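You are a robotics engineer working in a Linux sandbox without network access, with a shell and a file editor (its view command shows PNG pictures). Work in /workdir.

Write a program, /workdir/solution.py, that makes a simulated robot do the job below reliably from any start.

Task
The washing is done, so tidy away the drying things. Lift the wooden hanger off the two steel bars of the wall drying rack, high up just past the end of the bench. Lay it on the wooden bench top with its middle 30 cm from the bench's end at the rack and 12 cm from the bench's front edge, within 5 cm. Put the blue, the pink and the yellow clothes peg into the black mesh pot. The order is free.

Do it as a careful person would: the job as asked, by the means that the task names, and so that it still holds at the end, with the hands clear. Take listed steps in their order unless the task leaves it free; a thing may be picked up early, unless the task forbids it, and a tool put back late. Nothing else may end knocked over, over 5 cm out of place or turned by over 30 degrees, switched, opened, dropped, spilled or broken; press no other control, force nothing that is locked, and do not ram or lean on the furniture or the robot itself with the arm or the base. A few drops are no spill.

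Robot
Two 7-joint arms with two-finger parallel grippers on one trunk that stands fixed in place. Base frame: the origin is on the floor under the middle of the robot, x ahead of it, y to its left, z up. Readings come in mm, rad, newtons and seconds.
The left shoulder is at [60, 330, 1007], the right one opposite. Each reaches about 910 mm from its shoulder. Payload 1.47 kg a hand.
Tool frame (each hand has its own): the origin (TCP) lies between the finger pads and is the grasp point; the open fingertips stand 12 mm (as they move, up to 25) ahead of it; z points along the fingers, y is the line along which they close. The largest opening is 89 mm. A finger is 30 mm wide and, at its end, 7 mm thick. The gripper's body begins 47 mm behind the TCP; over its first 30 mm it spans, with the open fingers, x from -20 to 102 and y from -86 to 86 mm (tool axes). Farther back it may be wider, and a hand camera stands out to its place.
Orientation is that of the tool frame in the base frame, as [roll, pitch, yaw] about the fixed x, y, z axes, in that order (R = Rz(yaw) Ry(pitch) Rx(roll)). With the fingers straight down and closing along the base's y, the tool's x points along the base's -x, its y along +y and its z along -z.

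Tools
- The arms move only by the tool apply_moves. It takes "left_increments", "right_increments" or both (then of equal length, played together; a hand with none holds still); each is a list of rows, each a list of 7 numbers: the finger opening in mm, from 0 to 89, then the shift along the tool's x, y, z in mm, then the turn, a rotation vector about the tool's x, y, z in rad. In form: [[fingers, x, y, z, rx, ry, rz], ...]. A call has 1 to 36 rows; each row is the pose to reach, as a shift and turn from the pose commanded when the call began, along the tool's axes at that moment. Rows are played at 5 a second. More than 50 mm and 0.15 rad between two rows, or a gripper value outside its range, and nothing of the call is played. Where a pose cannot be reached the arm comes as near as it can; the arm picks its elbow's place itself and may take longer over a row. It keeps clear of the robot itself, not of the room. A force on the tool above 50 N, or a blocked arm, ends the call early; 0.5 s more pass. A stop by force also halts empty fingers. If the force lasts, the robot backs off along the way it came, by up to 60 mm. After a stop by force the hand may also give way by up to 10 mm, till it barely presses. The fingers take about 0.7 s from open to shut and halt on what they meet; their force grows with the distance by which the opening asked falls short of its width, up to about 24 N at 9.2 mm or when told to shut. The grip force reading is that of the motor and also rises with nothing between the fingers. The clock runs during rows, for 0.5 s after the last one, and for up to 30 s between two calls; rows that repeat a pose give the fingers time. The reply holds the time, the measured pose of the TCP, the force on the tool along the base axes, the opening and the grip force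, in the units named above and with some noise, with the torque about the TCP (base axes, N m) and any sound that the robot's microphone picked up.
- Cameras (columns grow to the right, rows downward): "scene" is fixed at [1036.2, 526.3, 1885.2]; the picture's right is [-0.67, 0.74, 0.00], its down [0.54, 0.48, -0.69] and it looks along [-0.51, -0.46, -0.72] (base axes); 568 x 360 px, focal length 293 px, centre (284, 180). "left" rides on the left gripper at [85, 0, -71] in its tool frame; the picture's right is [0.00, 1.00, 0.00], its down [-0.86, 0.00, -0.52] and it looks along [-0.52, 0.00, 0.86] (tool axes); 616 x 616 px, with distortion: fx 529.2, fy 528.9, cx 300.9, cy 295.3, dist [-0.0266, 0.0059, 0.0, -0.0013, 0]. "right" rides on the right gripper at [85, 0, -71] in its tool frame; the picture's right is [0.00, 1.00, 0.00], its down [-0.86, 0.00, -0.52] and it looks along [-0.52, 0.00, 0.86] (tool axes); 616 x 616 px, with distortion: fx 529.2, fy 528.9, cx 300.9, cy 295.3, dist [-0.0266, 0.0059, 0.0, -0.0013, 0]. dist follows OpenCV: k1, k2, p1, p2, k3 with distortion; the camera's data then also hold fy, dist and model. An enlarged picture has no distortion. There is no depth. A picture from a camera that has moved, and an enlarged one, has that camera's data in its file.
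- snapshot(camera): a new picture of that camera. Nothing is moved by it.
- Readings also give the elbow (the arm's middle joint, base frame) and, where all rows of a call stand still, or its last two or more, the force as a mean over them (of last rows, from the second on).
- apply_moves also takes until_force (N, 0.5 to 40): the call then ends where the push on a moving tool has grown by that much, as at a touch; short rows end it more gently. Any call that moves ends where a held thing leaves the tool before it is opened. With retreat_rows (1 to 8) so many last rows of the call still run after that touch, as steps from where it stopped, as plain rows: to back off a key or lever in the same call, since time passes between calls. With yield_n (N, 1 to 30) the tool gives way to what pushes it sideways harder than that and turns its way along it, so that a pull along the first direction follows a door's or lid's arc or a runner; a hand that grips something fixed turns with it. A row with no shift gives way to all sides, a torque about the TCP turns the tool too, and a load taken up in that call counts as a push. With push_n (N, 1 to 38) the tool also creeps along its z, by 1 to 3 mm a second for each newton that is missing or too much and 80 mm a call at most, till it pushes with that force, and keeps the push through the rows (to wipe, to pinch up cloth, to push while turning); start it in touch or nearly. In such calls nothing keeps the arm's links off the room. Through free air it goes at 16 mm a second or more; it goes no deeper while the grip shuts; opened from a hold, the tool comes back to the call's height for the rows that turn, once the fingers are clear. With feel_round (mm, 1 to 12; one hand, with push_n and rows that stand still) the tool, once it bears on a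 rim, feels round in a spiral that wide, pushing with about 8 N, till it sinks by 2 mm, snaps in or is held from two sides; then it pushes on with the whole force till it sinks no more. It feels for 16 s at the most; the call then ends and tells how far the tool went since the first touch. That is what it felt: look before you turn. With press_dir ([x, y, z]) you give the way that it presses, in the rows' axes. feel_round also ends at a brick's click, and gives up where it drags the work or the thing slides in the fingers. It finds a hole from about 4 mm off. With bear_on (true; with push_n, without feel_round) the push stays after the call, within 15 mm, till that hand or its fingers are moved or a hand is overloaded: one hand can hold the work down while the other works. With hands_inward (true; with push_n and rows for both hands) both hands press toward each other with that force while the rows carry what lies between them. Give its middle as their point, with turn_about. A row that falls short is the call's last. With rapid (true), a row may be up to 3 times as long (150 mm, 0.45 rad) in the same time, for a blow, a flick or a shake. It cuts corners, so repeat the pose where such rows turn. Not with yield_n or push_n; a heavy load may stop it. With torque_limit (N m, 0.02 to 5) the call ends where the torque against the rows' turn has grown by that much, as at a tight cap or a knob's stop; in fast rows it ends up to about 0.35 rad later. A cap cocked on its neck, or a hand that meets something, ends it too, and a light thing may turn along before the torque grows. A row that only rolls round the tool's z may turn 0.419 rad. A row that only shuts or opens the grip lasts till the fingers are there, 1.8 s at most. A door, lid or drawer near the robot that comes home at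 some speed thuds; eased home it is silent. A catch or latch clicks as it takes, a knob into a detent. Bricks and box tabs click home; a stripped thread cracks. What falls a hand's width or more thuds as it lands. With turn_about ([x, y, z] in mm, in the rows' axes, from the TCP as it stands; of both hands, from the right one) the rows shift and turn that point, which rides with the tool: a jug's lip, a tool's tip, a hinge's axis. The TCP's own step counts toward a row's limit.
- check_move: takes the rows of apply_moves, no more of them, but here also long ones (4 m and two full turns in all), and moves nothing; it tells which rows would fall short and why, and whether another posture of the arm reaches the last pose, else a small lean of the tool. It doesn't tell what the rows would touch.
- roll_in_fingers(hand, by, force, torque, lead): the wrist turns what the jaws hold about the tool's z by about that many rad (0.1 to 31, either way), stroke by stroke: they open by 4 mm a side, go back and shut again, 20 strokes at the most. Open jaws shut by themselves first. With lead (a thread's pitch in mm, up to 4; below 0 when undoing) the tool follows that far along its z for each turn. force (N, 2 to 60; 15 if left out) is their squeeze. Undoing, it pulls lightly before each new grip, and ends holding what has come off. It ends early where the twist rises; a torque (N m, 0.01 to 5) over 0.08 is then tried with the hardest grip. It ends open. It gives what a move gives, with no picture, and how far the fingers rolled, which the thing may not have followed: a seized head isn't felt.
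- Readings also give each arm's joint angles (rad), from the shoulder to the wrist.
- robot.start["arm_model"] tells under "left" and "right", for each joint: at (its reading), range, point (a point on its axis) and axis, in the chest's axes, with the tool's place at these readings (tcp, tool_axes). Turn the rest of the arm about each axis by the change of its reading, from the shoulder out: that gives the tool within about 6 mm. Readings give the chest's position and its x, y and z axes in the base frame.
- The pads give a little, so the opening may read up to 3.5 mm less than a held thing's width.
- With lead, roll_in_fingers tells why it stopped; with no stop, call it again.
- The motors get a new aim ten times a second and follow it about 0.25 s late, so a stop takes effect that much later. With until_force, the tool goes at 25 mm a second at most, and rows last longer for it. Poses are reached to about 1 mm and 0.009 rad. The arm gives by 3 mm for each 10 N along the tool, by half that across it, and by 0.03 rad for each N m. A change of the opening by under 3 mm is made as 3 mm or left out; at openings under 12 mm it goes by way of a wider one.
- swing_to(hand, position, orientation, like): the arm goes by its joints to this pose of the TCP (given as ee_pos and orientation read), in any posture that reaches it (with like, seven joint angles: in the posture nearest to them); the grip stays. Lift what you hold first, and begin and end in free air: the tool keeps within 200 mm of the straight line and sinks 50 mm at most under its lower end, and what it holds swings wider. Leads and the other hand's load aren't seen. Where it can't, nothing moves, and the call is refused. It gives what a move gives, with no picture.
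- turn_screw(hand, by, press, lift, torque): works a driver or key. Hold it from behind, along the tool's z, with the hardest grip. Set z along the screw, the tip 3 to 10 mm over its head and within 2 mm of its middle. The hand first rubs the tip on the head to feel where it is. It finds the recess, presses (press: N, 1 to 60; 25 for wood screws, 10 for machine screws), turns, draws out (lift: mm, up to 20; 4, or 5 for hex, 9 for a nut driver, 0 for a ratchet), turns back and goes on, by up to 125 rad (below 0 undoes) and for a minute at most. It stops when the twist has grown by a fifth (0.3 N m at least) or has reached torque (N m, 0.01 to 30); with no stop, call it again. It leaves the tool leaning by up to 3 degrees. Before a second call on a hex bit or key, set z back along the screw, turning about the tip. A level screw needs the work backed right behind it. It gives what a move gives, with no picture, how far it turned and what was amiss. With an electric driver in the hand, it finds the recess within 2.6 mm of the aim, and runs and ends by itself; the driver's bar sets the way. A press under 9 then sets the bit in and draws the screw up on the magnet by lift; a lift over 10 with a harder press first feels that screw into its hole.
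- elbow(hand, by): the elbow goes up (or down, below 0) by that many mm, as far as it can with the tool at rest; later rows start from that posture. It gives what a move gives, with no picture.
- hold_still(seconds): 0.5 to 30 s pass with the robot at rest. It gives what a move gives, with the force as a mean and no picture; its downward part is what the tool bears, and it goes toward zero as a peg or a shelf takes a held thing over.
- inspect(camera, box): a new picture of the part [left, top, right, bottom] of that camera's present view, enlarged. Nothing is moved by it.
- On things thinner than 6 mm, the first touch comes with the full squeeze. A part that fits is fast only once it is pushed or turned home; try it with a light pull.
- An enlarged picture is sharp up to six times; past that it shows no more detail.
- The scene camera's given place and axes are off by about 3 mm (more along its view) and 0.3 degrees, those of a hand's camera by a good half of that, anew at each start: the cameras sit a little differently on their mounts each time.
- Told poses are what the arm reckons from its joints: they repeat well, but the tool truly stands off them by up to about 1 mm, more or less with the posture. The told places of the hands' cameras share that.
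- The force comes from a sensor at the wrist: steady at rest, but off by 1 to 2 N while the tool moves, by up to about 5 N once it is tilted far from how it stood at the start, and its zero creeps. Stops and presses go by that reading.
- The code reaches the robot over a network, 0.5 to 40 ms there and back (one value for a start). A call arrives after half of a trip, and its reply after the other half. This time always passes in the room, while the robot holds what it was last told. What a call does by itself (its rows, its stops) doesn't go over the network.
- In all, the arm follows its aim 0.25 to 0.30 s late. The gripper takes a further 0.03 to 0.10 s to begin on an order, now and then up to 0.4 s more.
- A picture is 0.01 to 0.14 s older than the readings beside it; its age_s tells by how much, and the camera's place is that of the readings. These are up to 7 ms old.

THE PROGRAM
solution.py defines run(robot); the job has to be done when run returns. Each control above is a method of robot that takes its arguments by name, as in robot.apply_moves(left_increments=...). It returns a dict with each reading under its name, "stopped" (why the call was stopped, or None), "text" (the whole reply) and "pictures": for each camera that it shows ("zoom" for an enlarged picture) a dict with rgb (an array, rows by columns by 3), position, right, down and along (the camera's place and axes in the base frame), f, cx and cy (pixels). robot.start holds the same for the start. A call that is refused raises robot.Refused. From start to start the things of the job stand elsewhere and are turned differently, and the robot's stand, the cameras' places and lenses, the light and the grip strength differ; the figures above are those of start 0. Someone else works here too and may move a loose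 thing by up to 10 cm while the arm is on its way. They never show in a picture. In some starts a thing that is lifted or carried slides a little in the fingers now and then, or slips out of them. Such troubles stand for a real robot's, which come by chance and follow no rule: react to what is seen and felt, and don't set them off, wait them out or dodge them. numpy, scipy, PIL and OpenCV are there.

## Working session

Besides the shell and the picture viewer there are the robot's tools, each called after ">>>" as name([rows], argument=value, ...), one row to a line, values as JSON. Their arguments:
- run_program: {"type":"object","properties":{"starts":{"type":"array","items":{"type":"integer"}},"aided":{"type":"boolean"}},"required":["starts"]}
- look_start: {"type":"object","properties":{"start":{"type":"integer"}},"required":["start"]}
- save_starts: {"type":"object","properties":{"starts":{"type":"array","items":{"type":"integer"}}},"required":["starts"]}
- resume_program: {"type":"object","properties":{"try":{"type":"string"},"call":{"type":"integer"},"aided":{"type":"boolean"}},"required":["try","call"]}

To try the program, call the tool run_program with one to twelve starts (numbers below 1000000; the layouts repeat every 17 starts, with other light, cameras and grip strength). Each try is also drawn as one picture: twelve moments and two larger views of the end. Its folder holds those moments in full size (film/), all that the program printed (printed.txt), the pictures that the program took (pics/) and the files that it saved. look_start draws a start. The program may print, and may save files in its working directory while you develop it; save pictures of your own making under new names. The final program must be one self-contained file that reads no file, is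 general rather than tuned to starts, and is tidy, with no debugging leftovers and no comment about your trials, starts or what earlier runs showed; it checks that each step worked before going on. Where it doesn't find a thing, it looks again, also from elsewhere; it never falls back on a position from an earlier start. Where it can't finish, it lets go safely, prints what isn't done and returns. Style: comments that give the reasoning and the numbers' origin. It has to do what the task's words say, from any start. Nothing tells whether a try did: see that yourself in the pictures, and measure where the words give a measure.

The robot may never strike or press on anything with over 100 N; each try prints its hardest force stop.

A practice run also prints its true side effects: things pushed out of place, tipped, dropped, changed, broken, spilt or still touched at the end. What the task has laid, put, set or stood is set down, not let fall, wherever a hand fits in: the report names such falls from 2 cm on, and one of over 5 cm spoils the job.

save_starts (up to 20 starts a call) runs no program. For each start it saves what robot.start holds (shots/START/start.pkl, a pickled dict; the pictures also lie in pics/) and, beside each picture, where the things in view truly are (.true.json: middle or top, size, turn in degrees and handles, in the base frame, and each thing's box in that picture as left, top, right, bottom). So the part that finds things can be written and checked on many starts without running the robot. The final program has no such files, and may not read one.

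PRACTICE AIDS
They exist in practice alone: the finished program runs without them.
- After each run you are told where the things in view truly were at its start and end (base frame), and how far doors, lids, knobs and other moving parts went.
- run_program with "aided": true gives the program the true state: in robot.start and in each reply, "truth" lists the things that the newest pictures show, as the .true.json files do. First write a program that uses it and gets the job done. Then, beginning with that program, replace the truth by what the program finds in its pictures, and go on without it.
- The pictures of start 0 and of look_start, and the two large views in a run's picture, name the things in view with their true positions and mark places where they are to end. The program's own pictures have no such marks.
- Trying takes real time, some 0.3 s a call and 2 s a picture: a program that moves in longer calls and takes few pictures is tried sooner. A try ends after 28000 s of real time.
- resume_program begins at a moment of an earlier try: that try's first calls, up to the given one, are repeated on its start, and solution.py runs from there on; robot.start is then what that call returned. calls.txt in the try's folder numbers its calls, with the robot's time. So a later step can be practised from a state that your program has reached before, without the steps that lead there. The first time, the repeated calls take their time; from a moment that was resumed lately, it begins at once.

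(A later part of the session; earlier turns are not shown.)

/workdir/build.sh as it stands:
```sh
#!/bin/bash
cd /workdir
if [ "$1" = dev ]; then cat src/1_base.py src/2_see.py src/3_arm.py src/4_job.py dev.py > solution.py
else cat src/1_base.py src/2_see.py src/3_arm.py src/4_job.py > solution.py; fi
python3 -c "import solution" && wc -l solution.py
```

```bash
cd /workdir && cat src/4_job.py
```

```text
# ---------------------------------------------------------------- the job

TRIES = 6                   # for each thing
TOUCH = 4.0                 # N: twice what the force reading wanders by while the tool moves
HOVER = 135.0               # over a grip on the bench: fingers and load clear the 98 mm pot
# From 530 mm up the camera covers 600 mm, so each spot along the bench is in two pictures or more.
SURVEY = ((70, 60), (70, 210), (70, 360), (70, 510))
WIDER_SURVEY = ((70, 660), (190, 500), (210, 350), (220, 200), (-30, 130))
# How firmly a fit holds the hanger to its guess: along x, y, z and about them.
FREE = np.array([0.02, 0.02, 0.05, 0.1, 0.1, 0.02])
LYING = np.array([0.02, 0.02, 3.0, 3.0, 3.0, 0.02])

# Joint angles that raise the right hand with the elbow drawn back. Left to itself, the elbow may
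# come round on the rack's side.
ELBOW_BACK = (0.3, -0.5, 0.4, 1.0, -0.4, 1.8, 0.4)

Grip = namedtuple("Grip", "pose opening")       # the tool's pose in the thing's axes


class Job:
    """What is known of the room, and the steps that change it."""

    def __init__(self, robot):
        self.left, self.right = Arm(robot, "left"), Arm(robot, "right")
        self.failures = (Trouble, robot.Refused)
        self.bench = pose((270, 0, BENCH_HEIGHT), (0, 0, -np.pi / 4))       # only where the search begins
        self.pot = None
        self.hanger = None
        self.pegs = {}          # those on the bench, by colour
        self.potted = set()

    # ------------------------------------------------------------ getting about

    def clearance(self, points, ignore=()):
        """Least distance from the points to the furniture and to the things that are known."""
        local = place(inverse(self.bench), points)
        gaps = [("furniture", box_gap(local, *box)) for box in FURNITURE] + [("bench", box_gap(local, *BENCH))]
        gaps += [(colour, box_gap(place(inverse(peg.pose), points), *PEG_BOX)) for colour, peg in self.pegs.items()]
        if self.pot is not None:
            offsets = points - self.pot[:3, 3]
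            section = np.column_stack([np.linalg.norm(offsets[:, :2], axis=1), offsets[:, 2]])
            gaps.append(("pot", box_gap(section, (-POT_RADIUS, 0), (POT_RADIUS, POT_HEIGHT))))
        if self.hanger is not None and "hanger" not in ignore:
            gaps.append(("hanger", cdist(points, place(self.hanger, HANGER_POINTS)) - HANGER_THICKNESS / 2))
        return min(distances.min() for name, distances in gaps if name not in ignore)

    def link_room(self, arm, joints):
        return self.clearance(arm.links(joints)) - LINK_RADIUS

    def room(self, arm, tool, joints, load):
        """The clearance of a whole arm, with the points of what it holds (in tool axes)."""
        return min(self.clearance(place(tool, np.vstack([hand_points(arm.opening), *load]))), self.link_room(arm, joints))

    def in_lane(self, tool):
        """A pose of the right hand, swung round the shoulder to 35 degrees off the rack. There it can
        change height with 100 mm to spare."""
        lane = self.right.azimuth(place(self.bench, RACK_CORNER)) + 35
        return self.right.from_polar(np.radians(lane), *self.right.polar(tool)[1:])

    def route(self, arm, target, load=(), step=FAST):
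        """(path, last joint angles) of a clear way to the target, round the rack if need be; else None."""
        ways = [[target]]
        if arm is self.right:
            leave, enter = self.in_lane(arm.tool), self.in_lane(target)
            ways += [[leave, target], [leave, enter, target]]
        needed = min(12, self.room(arm, arm.tool, arm.joints, load) - 3)        # it may begin in a tight spot
        for stops in ways:
            path, postures = [arm.tool], [arm.joints]
            for stop in stops:
                leg = arm.arc(path[-1], postures[-1], stop, step)
                if leg is None:
                    break
                path, postures = path + leg[0], postures + leg[1]
            else:
                if all(self.room(arm, *state, load) > needed for state in zip(path, postures)):
                    return path[1:], postures[-1]
        return None

    def reaches(self, arm, first, *further, load=()):
        """Whether the arm gets to the first pose, and from there straight on through the others."""
        way = self.route(arm, first, load)
        if way is None:
            return False
        postures = arm.follow([step for a, b in zip((first, *further), further) for step in straight(a, b, FAST)], way[1])
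        return postures is not None and all(self.link_room(arm, joints) > 12 for joints in postures)

    def go(self, arm, target, load=()):
        way = self.route(arm, target, load, CARRYING if load else FAST)
        if way is None:
            raise Trouble(f"the {arm.side} arm has no clear way")
        arm.play(way[0])

    def park(self, arm):
        """The left hand waits beside the robot; the right one beneath the rack, its wrist 60 mm clear."""
        place_to_wait = arm.from_polar(0.9, 400, 1200) if arm is self.left else arm.from_polar(0, 370, 1045)
        if gap(arm.tool, place_to_wait)[0] > 10:
            self.go(arm, place_to_wait)

    def withdraw(self, arm):
        """Lift an empty hand clear of the things on the bench."""
        height = BENCH_HEIGHT + HOVER + 25 - arm.tool[2, 3]
        if height > 5:
            arm.move(raised(arm.tool, height))

    def set_down(self, arm, target):
        """Lower what is held to the target, or until it touches; let go and lift the hand."""
        arm.move(raised(target, -4), touch=TOUCH)
        arm.grip(max(arm.opening + 16, 40))
        arm.move(raised(arm.tool, 35))
        self.withdraw(arm)

    # ------------------------------------------------------------ looking

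    def look_down(self, point, height):
        """A picture from straight above a point: square to the bench if the arm can, else from lower
        down. The camera looks 31.2 degrees off the fingers."""
        arm = self.left
        for lower, azimuth in itertools.product((0, 70, 140), (np.degrees(heading(self.bench)), arm.azimuth(point))):
            attitude = pointing(azimuth, 31.2)
            viewpoint = pose(point + (height - lower) * UP - place(attitude, (85, 0, -71))) @ attitude
            if self.reaches(arm, viewpoint):
                self.go(arm, viewpoint)
                return arm.look()
        raise Trouble("a viewpoint is out of reach")

    def sweep(self, spots):
        """Pictures from over these spots of the bench, as far as the arm gets there."""
        views = []
        for spot in spots:
            try:
                views.append(self.look_down(place(self.bench, (*spot, 0)), 530))
            except self.failures as trouble:
                print(f"One picture fewer: {trouble}.")
        return views

    def measure_bench(self):
        """Find the bench frame; returns the pictures, which also show the things."""
        views = []
        for spots in (SURVEY, ((0, -20), (150, 130), (-60, 280))):
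            views += self.sweep(spots)
            found = find_bench(views, self.bench) if views else None
            if found is not None:
                self.bench = found
                return views
        raise Trouble("the bench's corner was not found")

    def on_free_top(self, point):
        """Whether a point is on the strip in front of the press, and not in the pot."""
        x, y, _ = place(inverse(self.bench), point)
        in_pot = self.pot is not None and np.linalg.norm((point - self.pot[:3, 3])[:2]) < POT_RADIUS
        return -25 < x < 325 and -25 < y < 900 and not in_pot

    def notice_pot(self, view):
        """Take in the pot if it is in view. A stray match scores under 0.3, a half-hidden pot about 0.5."""
        score, found = find_pot(view, self.bench, np.arange(16, 310, 4), np.arange(16, 860, 4))
        if score > 0.5:
            self.pot = found
        return score > 0.5

    def notice(self, view):
        """Take in the pot and the pegs that a picture shows; returns the colours of those pegs."""
        self.notice_pot(view)
        seen = {colour: find_peg(view, colour, BENCH_HEIGHT, self.on_free_top)
                for colour in COLOURS if colour not in self.potted}
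        seen = {colour: peg for colour, peg in seen.items() if peg is not None}
        self.pegs.update(seen)
        return set(seen)

    def notice_hanger(self, views):
        """Take in the hanger if it lies on the bench."""
        level = raised(self.bench, HANGER_THICKNESS / 2)
        share, found = max((find_hanger(view, level, np.arange(0, 330, 12), np.arange(0, 750, 12), LYING)
                            for view in views), key=lambda fit: fit[0], default=(0, None))
        if share > 0.5:
            self.hanger = fit_hanger(views, found, LYING, (6, 4, 3))[1]

    def look_into_pot(self):
        view = self.look_down(self.pot[:3, 3], 300)
        return colours_in_pot(view, self.pot) if self.notice_pot(view) else set()

    def survey(self, views=None):
        """Find everything on the bench afresh, from further viewpoints while something is missing."""
        self.park(self.right)
        self.withdraw(self.left)
        views = views or self.sweep(SURVEY)
        hanger_was_moved = self.hanger is not None
        potted, self.potted, self.pegs, self.pot, self.hanger = self.potted, set(), {}, None, None
        for further in (WIDER_SURVEY, ()):
            for view in views:
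                self.notice_pot(view)
            for view in views:
                self.notice(view)
            if hanger_was_moved and self.hanger is None:
                self.notice_hanger(views)
            self.potted = potted - set(self.pegs)
            if self.pot is not None and self.missing_pegs():
                self.potted |= self.look_into_pot() & self.missing_pegs()
            if self.pot is not None and not self.missing_pegs():
                break
            views = self.sweep(further)

    def missing_pegs(self):
        return set(COLOURS) - set(self.pegs) - self.potted

    # ------------------------------------------------------------ gripping

    def choose_grip(self, arm, name, thing, options, lift):
        """The cheapest of the (cost, Grip) options that the arm reaches with room for the hand.
        Little room and much wrist roll add to the cost."""
        ranked = []
        for cost, grip in options:
            tool = thing @ grip.pose
            room = min(self.clearance(place(raised(tool, height), hand_points(grip.opening)), (name, "bench"))
                       for height in (0, 15))
            if room > 3:
                ranked.append((cost + max(0, 15 - room) / 2 + abs(arm.polar(tool)[5]), grip))
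        for _, grip in sorted(ranked, key=lambda option: option[0]):
            if self.reaches(arm, raised(thing @ grip.pose, lift), thing @ grip.pose):
                return grip
        raise Trouble("no grip on it is within reach and clear of the other things")

    def close_on(self, arm, target, widths):
        """Go down to the grip and shut the fingers; let go again unless they measure one of the widths."""
        opening = arm.asked
        if arm.move(target, touch=TOUCH) and gap(arm.tool, target)[0] > 3:
            arm.move(raised(arm.tool, 35))
            raise Trouble("the hand touched something on its way down")
        arm.grip(0)
        width = arm.opening
        if not widths[0] < width < widths[1]:
            arm.grip(opening)
            arm.move(raised(arm.tool, 35))
            raise Trouble(f"the fingers shut to {width:.0f} mm")

    # ------------------------------------------------------------ pegs

    @staticmethod
    def peg_grips():
        """Across the V at its middle, the tips 2 mm over the bench. Upright is best. Leaning along
        the peg adds reach; a grip askew turns the peg as it shuts; a sideways lean lifts one pad."""
        return [(lean / 15 + abs(askew) / 6 + abs(sideways) / 1.5,
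                 Grip(raised(pinch(end + askew, lean, sideways, 3), 5), 44 + 0.8 * abs(askew)))
                for end, askew, lean, sideways in grid((0, 180), span(24, 12), (0, 15, 30, 45), span(6, 6))]

    def pick_peg(self, colour):
        """Look from high and from close by, beginning anew if the peg has moved; grip and lift it.
        Returns the peg's pose in the tool's axes."""
        arm = self.left
        for _ in range(4):
            grip = self.choose_grip(arm, colour, self.pegs[colour].pose, self.peg_grips(), HOVER)
            arm.asked = grip.opening
            target = self.pegs[colour].pose @ grip.pose
            self.go(arm, raised(target, HOVER))
            for height in (HOVER, 40):
                if height < HOVER and arm.move(raised(target, height), touch=TOUCH):
                    raise Trouble("the hand touched something on its way down")
                if colour not in self.notice(arm.look()):
                    raise Trouble("it is no longer where it was seen")
                planned, target = target, self.pegs[colour].pose @ grip.pose
                distance, angle = gap(planned, target)
                room = self.clearance(place(target, hand_points(grip.opening)), (colour, "bench"))
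                if distance > 8 or angle > 0.15 or room < 1:
                    self.withdraw(arm)
                    break
            else:
                arm.move(raised(target, 15), touch=TOUCH)
                self.close_on(arm, target, (5, 32))
                return inverse(arm.tool) @ self.pegs[colour].pose
        raise Trouble("it keeps changing its place")

    def peg_in_hand(self, view, colour, peg):
        """The held peg, in the tool's axes, as the picture shows it: shutting turns it, and it may slide."""
        arm = self.left
        if not arm.holding():
            raise Slipped("it slipped out of the fingers")
        likeness = view.likeness(colour)
        pattern = Pattern(*np.split(peg.pattern.points, [peg.pattern.count]), 0.5)      # the fingers hide a part
        found = pattern.search(view, likeness, arm.tool @ peg.pose, grid(span(16, 1), span(8, 1)),
                               np.radians(span(30, 3)))
        return peg._replace(pose=inverse(arm.tool) @ found[1]) if found[0] > 0.4 else peg

    def in_pot(self, load, lean):
        """(tool pose, depth) with the load and the fingers as deep in the pot as they fit, opened too.
        The pot is 37 mm in radius inside; 2 mm are kept free."""
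        attitude = pointing(self.left.azimuth(self.pot[:3, 3]), lean)
        load, hand = place(attitude, load), place(attitude, hand_points(self.release_opening()))
        lowest = min(load[:, 2].min(), hand[:, 2].min())
        for depth in range(44, 0, -2):
            inside = np.vstack([load, hand[hand[:, 2] < lowest + depth + 3]])
            centre, radius = cv2.minEnclosingCircle(inside[:, :2].astype(np.float32))
            if radius < 35:
                break
        return pose(self.pot[:3, 3] + (-centre[0], -centre[1], POT_HEIGHT - depth - lowest)) @ attitude, depth

    def release_opening(self):
        """Wide enough for a peg's handles, 28 mm, to pass."""
        return max(self.left.opening + 8, 32)

    def drop_in_pot(self, colour, peg):
        """Centre the peg over the pot by pictures that show both, lower it in and let go."""
        arm = self.left
        outline = peg.pattern.points[:peg.pattern.count] * (1.07, 1.1, 1)       # from its inner points to its skin
        outline = np.vstack([outline, outline * (1, 1, 0)])
        for _ in range(4):
            load = place(peg.pose, outline)
            for lean in (0, 10, 20, 30, 40):            # a lean only where an upright hand does not reach
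                target, depth = self.in_pot(load, lean)
                if self.reaches(arm, raised(target, depth + 70), target, load=[load]):
                    break
            else:
                raise Trouble("the pot is out of reach")
            self.go(arm, raised(target, depth + 70), [load])
            for height in (70, 20):
                if height < 70:
                    arm.move(raised(target, depth + height), CARRYING)
                view = arm.look()
                peg = self.peg_in_hand(view, colour, peg)
                if not self.notice_pot(view):
                    self.search_pot()
                    break
                planned, (target, depth) = target, self.in_pot(place(peg.pose, outline), lean)
                if np.linalg.norm((target - planned)[:2, 3]) > 12:
                    break
            else:
                arm.move(raised(target, depth + 8), CARRYING)
                if arm.move(target, touch=TOUCH - 1):
                    arm.move(raised(arm.tool, 3))
                arm.grip(self.release_opening())
                arm.move(raised(arm.tool, depth + 40), CARRYING)
                return
        raise Trouble("the pot keeps changing its place")

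    def search_pot(self):
        """Look for the pot from higher up, the peg still in hand."""
        last = self.pot[:3, 3]
        for point in (last, *place(self.bench, [(120, y, 0) for y in (550, 350, 150)])):
            if self.notice_pot(self.look_down(point, 450)):
                return
        raise Trouble("the pot was not found")

    def put_away(self, colour):
        arm = self.left
        held = self.pick_peg(colour)
        peg, taken_at = self.pegs.pop(colour), arm.tool
        try:
            arm.move(raised(arm.tool, HOVER), CARRYING)
            self.drop_in_pot(colour, peg._replace(pose=held))
        except self.failures:
            if arm.holding():
                self.go(arm, raised(taken_at, HOVER))
                self.set_down(arm, taken_at)
            raise
        if colour not in self.look_into_pot():
            raise Trouble("it does not show in the pot")
        self.potted.add(colour)

    # ------------------------------------------------------------ hanger

    @staticmethod
    def hanger_grips(best_lean, depth):
        """Across one arm of the bow, 62 mm from the middle, where it runs at 27 degrees. From there
        outward its flanks are parallel, so the pads bear along a line and it cannot swivel."""
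        return [(abs(lean - best_lean) / 8,
                 Grip(pose((62 * side, -13.5, 0)) @ pinch(90 + 63 * side, lean, 0, depth), 54))
                for side, lean in grid((-1, 1), (0, 15, 30, 40, 47, 54, 61))]

    def look_on_rack(self):
        """Find the hanger from in front of the near bar, and from further along it if need be."""
        arm = self.right
        viewpoints = {along: self.bench @ pose(RACK_MIDDLE + (-150, along - 15, 95)) @ pointing(13, 60)
                      for along in (0, -90, 50, -180)}
        self.go(arm, self.in_lane(arm.tool))
        arm.swing(self.in_lane(viewpoints[0]), ELBOW_BACK)
        for along, viewpoint in viewpoints.items():
            if not self.reaches(arm, viewpoint):
                continue
            self.go(arm, viewpoint)
            view = arm.look()
            share, found = find_hanger(view, self.bench @ pose(RACK_MIDDLE + (0, along, 0)),
                                       span(104, 8), span(136, 8), FREE)
            if share > 0.6:
                self.hanger = found
                return [view]
        raise Trouble("it is neither on the rack nor on the bench")

    def pick_hanger(self, arm, views, options, lift, stiffness):
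        """Look again from over the grip, beginning anew if the hanger has moved, and grip it.
        Returns the hanger's pose in the tool's axes."""
        for _ in range(4):
            grip = self.choose_grip(arm, "hanger", self.hanger, options, lift)
            arm.asked = grip.opening
            planned = self.hanger @ grip.pose
            self.go(arm, raised(planned, lift))
            view = arm.look()
            share, found = find_hanger(view, self.hanger, span(112, 8), span(112, 8), stiffness, span(40, 8))
            if share < 0.6:
                raise Trouble("it is no longer where it was seen")
            if gap(planned, found @ grip.pose)[0] > 8:
                self.hanger, views = found, []
                continue
            self.hanger = fit_hanger(views + [view], found, stiffness, (6, 4, 3))[1]
            target = self.hanger @ grip.pose
            arm.move(raised(target, 25), touch=TOUCH)
            self.close_on(arm, target, (20, 38))
            return inverse(arm.tool) @ self.hanger
        raise Trouble("it keeps changing its place")

    def hanger_in_hand(self, arm, held):
        """The hanger's pose in the tool's axes, as a picture shows it; it may have sagged in the fingers."""
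        view = arm.look()
        if not arm.holding():
            raise Slipped("it slipped out of the fingers")
        for sag in (0, 0.15, 0.3, 0.5, 0.75):
            share, found = fit_hanger([view], arm.tool @ pose(turn=(0, -sag, 0)) @ held, 3 * FREE, (14, 8, 4, 3))
            if share > 0.7:
                return inverse(arm.tool) @ found
        return held

    def laying_pose(self, arm, held):
        """The tool's pose that lays the hanger level and near its goal, clear of the pot, the press and
        the bench's edges. It stays within 25 of the 50 mm allowed, and along the edge if it can."""
        load, hand = place(held, HANGER_POINTS), hand_points(54)
        ranked = []
        for x, y, yaw in grid(span(24, 8), span(24, 8), np.arange(0, 360, 6)):
            askew, shift = abs(yaw % 180 - 90), np.hypot(x, y)
            if shift < 26 and askew < 50:
                lying = pose((*(HANGER_GOAL + (x, y)), HANGER_THICKNESS / 2), (0, 0, np.radians(yaw)))
                tool = self.bench @ lying @ inverse(held)
                tool = raised(tool, max(0, BENCH_HEIGHT - place(tool, hand)[:, 2].min()))
                room = self.clearance(place(tool, np.vstack([load, hand[::3]])), ("bench",))
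                overhang = max(0, 10 - place(lying, HANGER_POINTS)[:, :2].min())
                if room > 5:
                    cost = shift / 8 + askew / 10 + overhang / 8 + max(0, 25 - room) / 3 + abs(arm.polar(tool)[5])
                    ranked.append((cost, tool))
        for _, tool in sorted(ranked, key=lambda option: option[0])[:200:4]:
            if self.reaches(arm, raised(tool, HOVER), tool, load=[load]):
                return tool
        raise Trouble("there is no clear way to lay it at its place")

    def move_hanger(self):
        """Fetch the hanger from the rack with the right hand, or shift it on the bench with the left."""
        if self.hanger is None:
            # The rack is high: only a leaning hand reaches it, and lifts by no more than 40 mm. The
            # pads can pass under the bow there, which makes the grip safer.
            arm, lift = self.right, 40
            self.park(self.left)
            held = self.pick_hanger(arm, self.look_on_rack(), self.hanger_grips(47, 12), lift, FREE)
        else:
            arm, lift = self.left, HOVER
            held = self.pick_hanger(arm, [], self.hanger_grips(0, 3.5), lift, LYING)
        taken_at, taken_from, self.hanger = arm.tool, self.hanger, None
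        try:
            arm.move(raised(arm.tool, lift), 8)
            held = self.hanger_in_hand(arm, held)
            self.go(arm, raised(self.laying_pose(arm, held), HOVER), [place(held, HANGER_POINTS)])
            self.notice_pot(arm.look())
            held = self.hanger_in_hand(arm, held)
            target = self.laying_pose(arm, held)
            self.go(arm, raised(target, HOVER), [place(held, HANGER_POINTS)])
            self.set_down(arm, target)
            self.hanger = target @ held
        except self.failures:
            if arm.holding():
                self.go(arm, raised(taken_at, lift), [place(held, HANGER_POINTS)])
                self.set_down(arm, taken_at)
            self.hanger = taken_from
            raise

    def hanger_miss(self):
        """How far the hanger's middle is from its goal."""
        if self.hanger is None:
            return np.inf
        return np.linalg.norm(place(inverse(self.bench), self.hanger[:3, 3]) - (*HANGER_GOAL, 0))

    # ------------------------------------------------------------ the whole

    def work(self):
        self.survey(self.measure_bench())
        tries = Counter()
        while True:
            due = [colour for colour in self.pegs if self.pot is not None and tries[colour] < TRIES]
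            # 15 of the 50 mm are kept back for the errors in measuring the bench and the hanger.
            if not due and self.hanger_miss() > HANGER_TOLERANCE - 15 and tries["hanger"] < TRIES:
                due = ["hanger"]
            if not due:
                return
            thing = min(due, key=tries.__getitem__)
            tries[thing] += 1
            try:
                if thing != "hanger":
                    self.put_away(thing)
                    continue
                self.move_hanger()
            except self.failures as trouble:
                print(f"The {thing}{'' if thing == 'hanger' else ' peg'}: {trouble}.")
            self.survey()

    def report(self):
        undone = [f"the {colour} peg is not in the pot" for colour in COLOURS if colour not in self.potted]
        if self.hanger_miss() > HANGER_TOLERANCE:
            undone.append("the hanger does not lie at its place")
        print("Not done: " + "; ".join(undone) + "." if undone else
              f"Done: the pegs are in the pot, and the hanger lies {self.hanger_miss():.0f} mm from its goal.")


def run(robot):
    job = Job(robot)
    try:
        job.work()
    except job.failures as trouble:
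        print(f"Stopped: {trouble}.")
    job.report()
```

```bash
cd /workdir && ./build.sh dev && nproc && ls runs
```

```text
1174 solution.py
2
002_start0
002_start8
003_start0
004_start0
005_start0
006_start0
007_start1
007_start10
007_start12
007_start16
007_start2
007_start3
007_start4
007_start5
007_start6
007_start7
007_start8
007_start9
008_start0
008_start16
009_start0
009_start16
```

>>> run_program(starts=[16,1,2,3,4,5], aided=true)

```text
start 16: the program ran to its end; ended at 257 s after 138 calls; force stops 0; side effects: none; picture: runs/010_start16/film.png
truly, at the start (base frame, mm): clothes peg middle [553.0, 156.0, 855.0], turned -56.0 degrees; pen pot middle [727.0, 314.0, 899.0], turned -164.0 degrees; clothes peg middle [576.0, -81.0, 855.0], turned 129.0 degrees; clothes peg middle [490.0, -50.0, 855.0], turned 143.0 degrees; wooden hanger middle [397.0, -416.0, 1444.0], turned -45.0 degrees; folding bench right end top [576.0, 60.0, 850.0], turned -135.0 degrees; press heat dial middle [638.0, -310.0, 920.0], turned to 0.0 degrees (shut 0.0, open 210.0); press head middle [902.0, -237.0, 1138.0], turned to 61.9 degrees (shut 0.0, open 62.0); linen press middle [877.0, -212.0, 915.0], turned -135.0 degrees
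truly, at the end (base frame, mm): clothes peg middle [553.0, 156.0, 855.0], turned -56.0 degrees; pen pot middle [727.0, 314.0, 899.0], turned -164.0 degrees; clothes peg middle [730.0, 314.0, 859.0], turned -178.0 degrees; clothes peg middle [730.0, 308.0, 870.0], turned 180.0 degrees; wooden hanger middle [572.0, 52.0, 856.0], turned 51.0 degrees; folding bench right end top [576.0, 60.0, 850.0], turned -135.0 degrees; press heat dial middle [638.0, -310.0, 920.0], turned to 0.0 degrees (shut 0.0, open 210.0)
truly, parts that move: press heat dial turns from 0 (shut) to 210 (open) degrees: 0 at the start, 0 to 0 on the way, 0 at the end; press head turns from 0 (shut) to 62 (open) degrees: 61.9 at the start, 61.9 to 61.9 on the way, 61.9 at the end; brushes drawer slides from 0 (shut) to 336 (open) mm: 0 at the start, 0 to 0 on the way, 0 at the end; softener drawer slides from 0 (shut) to 336 (open) mm: 0 at the start, 0 to 0 on the way, 0 at the end
The blue peg: it is no longer where it was seen.
The blue peg: it is no longer where it was seen.
The blue peg: it is no longer where it was seen.
The blue peg: it is no longer where it was seen.
The blue peg: it is no longer where it was seen.
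The blue peg: it is no longer where it was seen.
Not done: the blue peg is not in the pot.

start 1: the program ran to its end; ended at 191 s after 96 calls; force stops 0; side effects: none; picture: runs/010_start1/film.png
truly, at the start (base frame, mm): clothes peg middle [580.0, 216.0, 855.0], turned -151.0 degrees; pen pot middle [729.0, 325.0, 899.0], turned 146.0 degrees; clothes peg middle [555.0, 128.0, 855.0], turned 33.0 degrees; clothes peg middle [559.0, 33.0, 855.0], turned -106.0 degrees; wooden hanger middle [432.0, -310.0, 1444.0], turned -45.0 degrees; folding bench right end top [612.0, 166.0, 850.0], turned -135.0 degrees; press heat dial middle [673.0, -204.0, 920.0], turned to 0.0 degrees (shut 0.0, open 210.0)
truly, at the end (base frame, mm): clothes peg middle [730.0, 318.0, 870.0], turned 170.0 degrees; pen pot middle [729.0, 324.0, 899.0], turned 146.0 degrees; clothes peg middle [717.0, 346.0, 884.0], turned 5.0 degrees; clothes peg middle [735.0, 321.0, 859.0], turned -159.0 degrees; wooden hanger middle [607.0, 155.0, 856.0], turned 46.0 degrees; folding bench right end top [612.0, 166.0, 850.0], turned -135.0 degrees; press heat dial middle [673.0, -204.0, 920.0], turned to 0.0 degrees (shut 0.0, open 210.0)
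truly, parts that move: press heat dial turns from 0 (shut) to 210 (open) degrees: 0 at the start, 0 to 0 on the way, 0 at the end; softener drawer slides from 0 (shut) to 336 (open) mm: 0 at the start, 0 to 0 on the way, 0 at the end; press head turns from 0 (shut) to 62 (open) degrees: 61.9 at the start, 61.9 to 61.9 on the way, 61.9 at the end; brushes drawer slides from 0 (shut) to 336 (open) mm: 0 at the start, 0 to 0 on the way, 0 at the end
Done: the pegs are in the pot, and the hanger lies 7 mm from its goal.

start 2: the program ran to its end; ended at 190 s after 95 calls; force stops 0; side effects: none; picture: runs/010_start2/film.png
truly, at the start (base frame, mm): clothes peg middle [454.0, 76.0, 855.0], turned 37.0 degrees; pen pot middle [703.0, 291.0, 899.0], turned 161.0 degrees; clothes peg middle [523.0, -21.0, 855.0], turned -152.0 degrees; clothes peg middle [733.0, 151.0, 855.0], turned -4.0 degrees; wooden hanger middle [397.0, -345.0, 1444.0], turned -45.0 degrees; folding bench right end top [576.0, 131.0, 850.0], turned -135.0 degrees; press heat dial middle [638.0, -239.0, 920.0], turned to 0.0 degrees (shut 0.0, open 210.0); press cord middle [795.0, -481.0, 883.0]
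truly, at the end (base frame, mm): clothes peg middle [701.0, 290.0, 859.0], turned -14.0 degrees; pen pot middle [702.0, 291.0, 899.0], turned 161.0 degrees; clothes peg middle [700.0, 293.0, 870.0], turned -153.0 degrees; clothes peg middle [703.0, 287.0, 883.0], turned -1.0 degrees; wooden hanger middle [570.0, 125.0, 856.0], turned 45.0 degrees; folding bench right end top [576.0, 131.0, 850.0], turned -135.0 degrees; press heat dial middle [638.0, -239.0, 920.0], turned to 0.0 degrees (shut 0.0, open 210.0)
truly, parts that move: press heat dial turns from 0 (shut) to 210 (open) degrees: 0 at the start, 0 to 0 on the way, 0 at the end; press head turns from 0 (shut) to 62 (open) degrees: 61.9 at the start, 61.9 to 61.9 on the way, 61.9 at the end; brushes drawer slides from 0 (shut) to 336 (open) mm: 0 at the start, 0 to 0 on the way, 0 at the end
Done: the pegs are in the pot, and the hanger lies 4 mm from its goal.

start 3: the program ran to its end; ended at 257 s after 137 calls; force stops 0; side effects: none; picture: runs/010_start3/film.png
truly, at the start (base frame, mm): clothes peg middle [613.0, 29.0, 855.0], turned 111.0 degrees; pen pot middle [781.0, 207.0, 899.0], turned -172.0 degrees; clothes peg middle [556.0, 200.0, 855.0], turned -45.0 degrees; clothes peg middle [511.0, -56.0, 855.0], turned -31.0 degrees; wooden hanger middle [397.0, -345.0, 1444.0], turned -45.0 degrees; folding bench right end top [576.0, 131.0, 850.0], turned -135.0 degrees; press heat dial middle [638.0, -239.0, 920.0], turned to 0.0 degrees (shut 0.0, open 210.0); press plug middle [822.0, -511.0, 1000.0], turned -135.0 degrees; press cord middle [795.0, -481.0, 883.0]
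truly, at the end (base frame, mm): clothes peg middle [787.0, 204.0, 859.0], turned 175.0 degrees; pen pot middle [783.0, 207.0, 899.0], turned -171.0 degrees; clothes peg middle [780.0, 207.0, 870.0], turned -24.0 degrees; clothes peg middle [786.0, 211.0, 886.0], turned 42.0 degrees; wooden hanger middle [574.0, 128.0, 856.0], turned 20.0 degrees; folding bench right end top [576.0, 131.0, 850.0], turned -135.0 degrees; press heat dial middle [638.0, -239.0, 920.0], turned to 0.0 degrees (shut 0.0, open 210.0); press plug middle [822.0, -511.0, 1000.0], turned -135.0 degrees
truly, parts that move: press heat dial turns from 0 (shut) to 210 (open) degrees: 0 at the start, 0 to 0 on the way, 0 at the end; press head turns from 0 (shut) to 62 (open) degrees: 61.9 at the start, 61.9 to 61.9 on the way, 61.9 at the end; brushes drawer slides from 0 (shut) to 336 (open) mm: 0 at the start, 0 to 0 on the way, 0 at the end
The yellow peg: it slipped out of the fingers.
The yellow peg: the fingers shut to 0 mm.
The yellow peg: it slipped out of the fingers.
Done: the pegs are in the pot, and the hanger lies 8 mm from its goal.

start 4: the program ran to its end; ended at 219 s after 108 calls; force stops 0; side effects: none; picture: runs/010_start4/film.png
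truly, at the start (base frame, mm): clothes peg middle [663.0, 318.0, 855.0], turned 68.0 degrees; pen pot middle [735.0, 219.0, 899.0], turned 160.0 degrees; clothes peg middle [540.0, 169.0, 855.0], turned 81.0 degrees; clothes peg middle [596.0, 141.0, 855.0], turned 50.0 degrees; wooden hanger middle [397.0, -345.0, 1444.0], turned -45.0 degrees; folding bench right end top [576.0, 131.0, 850.0], turned -135.0 degrees; press heat dial middle [638.0, -239.0, 920.0], turned to 0.0 degrees (shut 0.0, open 210.0); press cord middle [795.0, -481.0, 883.0]
truly, at the end (base frame, mm): clothes peg middle [741.0, 215.0, 875.0], turned -154.0 degrees; pen pot middle [735.0, 219.0, 899.0], turned 160.0 degrees; clothes peg middle [735.0, 212.0, 859.0], turned 143.0 degrees; clothes peg middle [736.0, 230.0, 870.0], turned -162.0 degrees; wooden hanger middle [569.0, 124.0, 856.0], turned 26.0 degrees; folding bench right end top [576.0, 131.0, 850.0], turned -135.0 degrees; press heat dial middle [638.0, -239.0, 920.0], turned to 0.0 degrees (shut 0.0, open 210.0)
truly, parts that move: press heat dial turns from 0 (shut) to 210 (open) degrees: 0 at the start, 0 to 0 on the way, 0 at the end; press head turns from 0 (shut) to 62 (open) degrees: 61.9 at the start, 61.9 to 61.9 on the way, 61.9 at the end; brushes drawer slides from 0 (shut) to 336 (open) mm: 0 at the start, 0 to 0 on the way, 0 at the end
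The hanger: it found no way there; nothing moved.
Done: the pegs are in the pot, and the hanger lies 7 mm from its goal.

start 5: the program ran to its end; ended at 427 s after 212 calls; force stops 0; side effects: none; picture: runs/010_start5/film.png
truly, at the start (base frame, mm): clothes peg middle [587.0, 74.0, 855.0], turned -26.0 degrees; pen pot middle [744.0, 392.0, 899.0], turned 0.0 degrees; clothes peg middle [791.0, 230.0, 855.0], turned -78.0 degrees; clothes peg middle [404.0, 89.0, 855.0], turned -139.0 degrees; wooden hanger middle [432.0, -310.0, 1444.0], turned -45.0 degrees; folding bench right end top [612.0, 166.0, 850.0], turned -135.0 degrees; press heat dial middle [673.0, -204.0, 920.0], turned to 0.0 degrees (shut 0.0, open 210.0)
truly, at the end (base frame, mm): clothes peg middle [588.0, 75.0, 855.0], turned -24.0 degrees; pen pot middle [744.0, 392.0, 899.0], turned 0.0 degrees; clothes peg middle [791.0, 230.0, 855.0], turned -78.0 degrees; clothes peg middle [746.0, 394.0, 859.0], turned 167.0 degrees; wooden hanger middle [432.0, -310.0, 1444.0], turned -45.0 degrees; folding bench right end top [612.0, 166.0, 850.0], turned -135.0 degrees
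truly, parts that move: press heat dial turns from 0 (shut) to 210 (open) degrees: 0 at the start, 0 to 0 on the way, 0 at the end; press head turns from 0 (shut) to 62 (open) degrees: 61.9 at the start, 61.9 to 61.9 on the way, 61.9 at the end
One picture fewer: a viewpoint is out of reach.
The hanger: no grip on it is within reach and clear of the other things.
The blue peg: the pot was not found.
One picture fewer: a viewpoint is out of reach.
The hanger: it found no way there; nothing moved.
One picture fewer: a viewpoint is out of reach.
The hanger: no grip on it is within reach and clear of the other things.
One picture fewer: a viewpoint is out of reach.
The hanger: no grip on it is within reach and clear of the other things.
The yellow peg: it does not show in the pot.
One picture fewer: a viewpoint is out of reach.
The hanger: no grip on it is within reach and clear of the other things.
One picture fewer: a viewpoint is out of reach.
The hanger: no grip on it is within reach and clear of the other things.
One picture fewer: a viewpoint is out of reach.
Not done: the blue peg is not in the pot; the pink peg is not in the pot; the yellow peg is not in the pot; the hanger does not lie at its place.
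```

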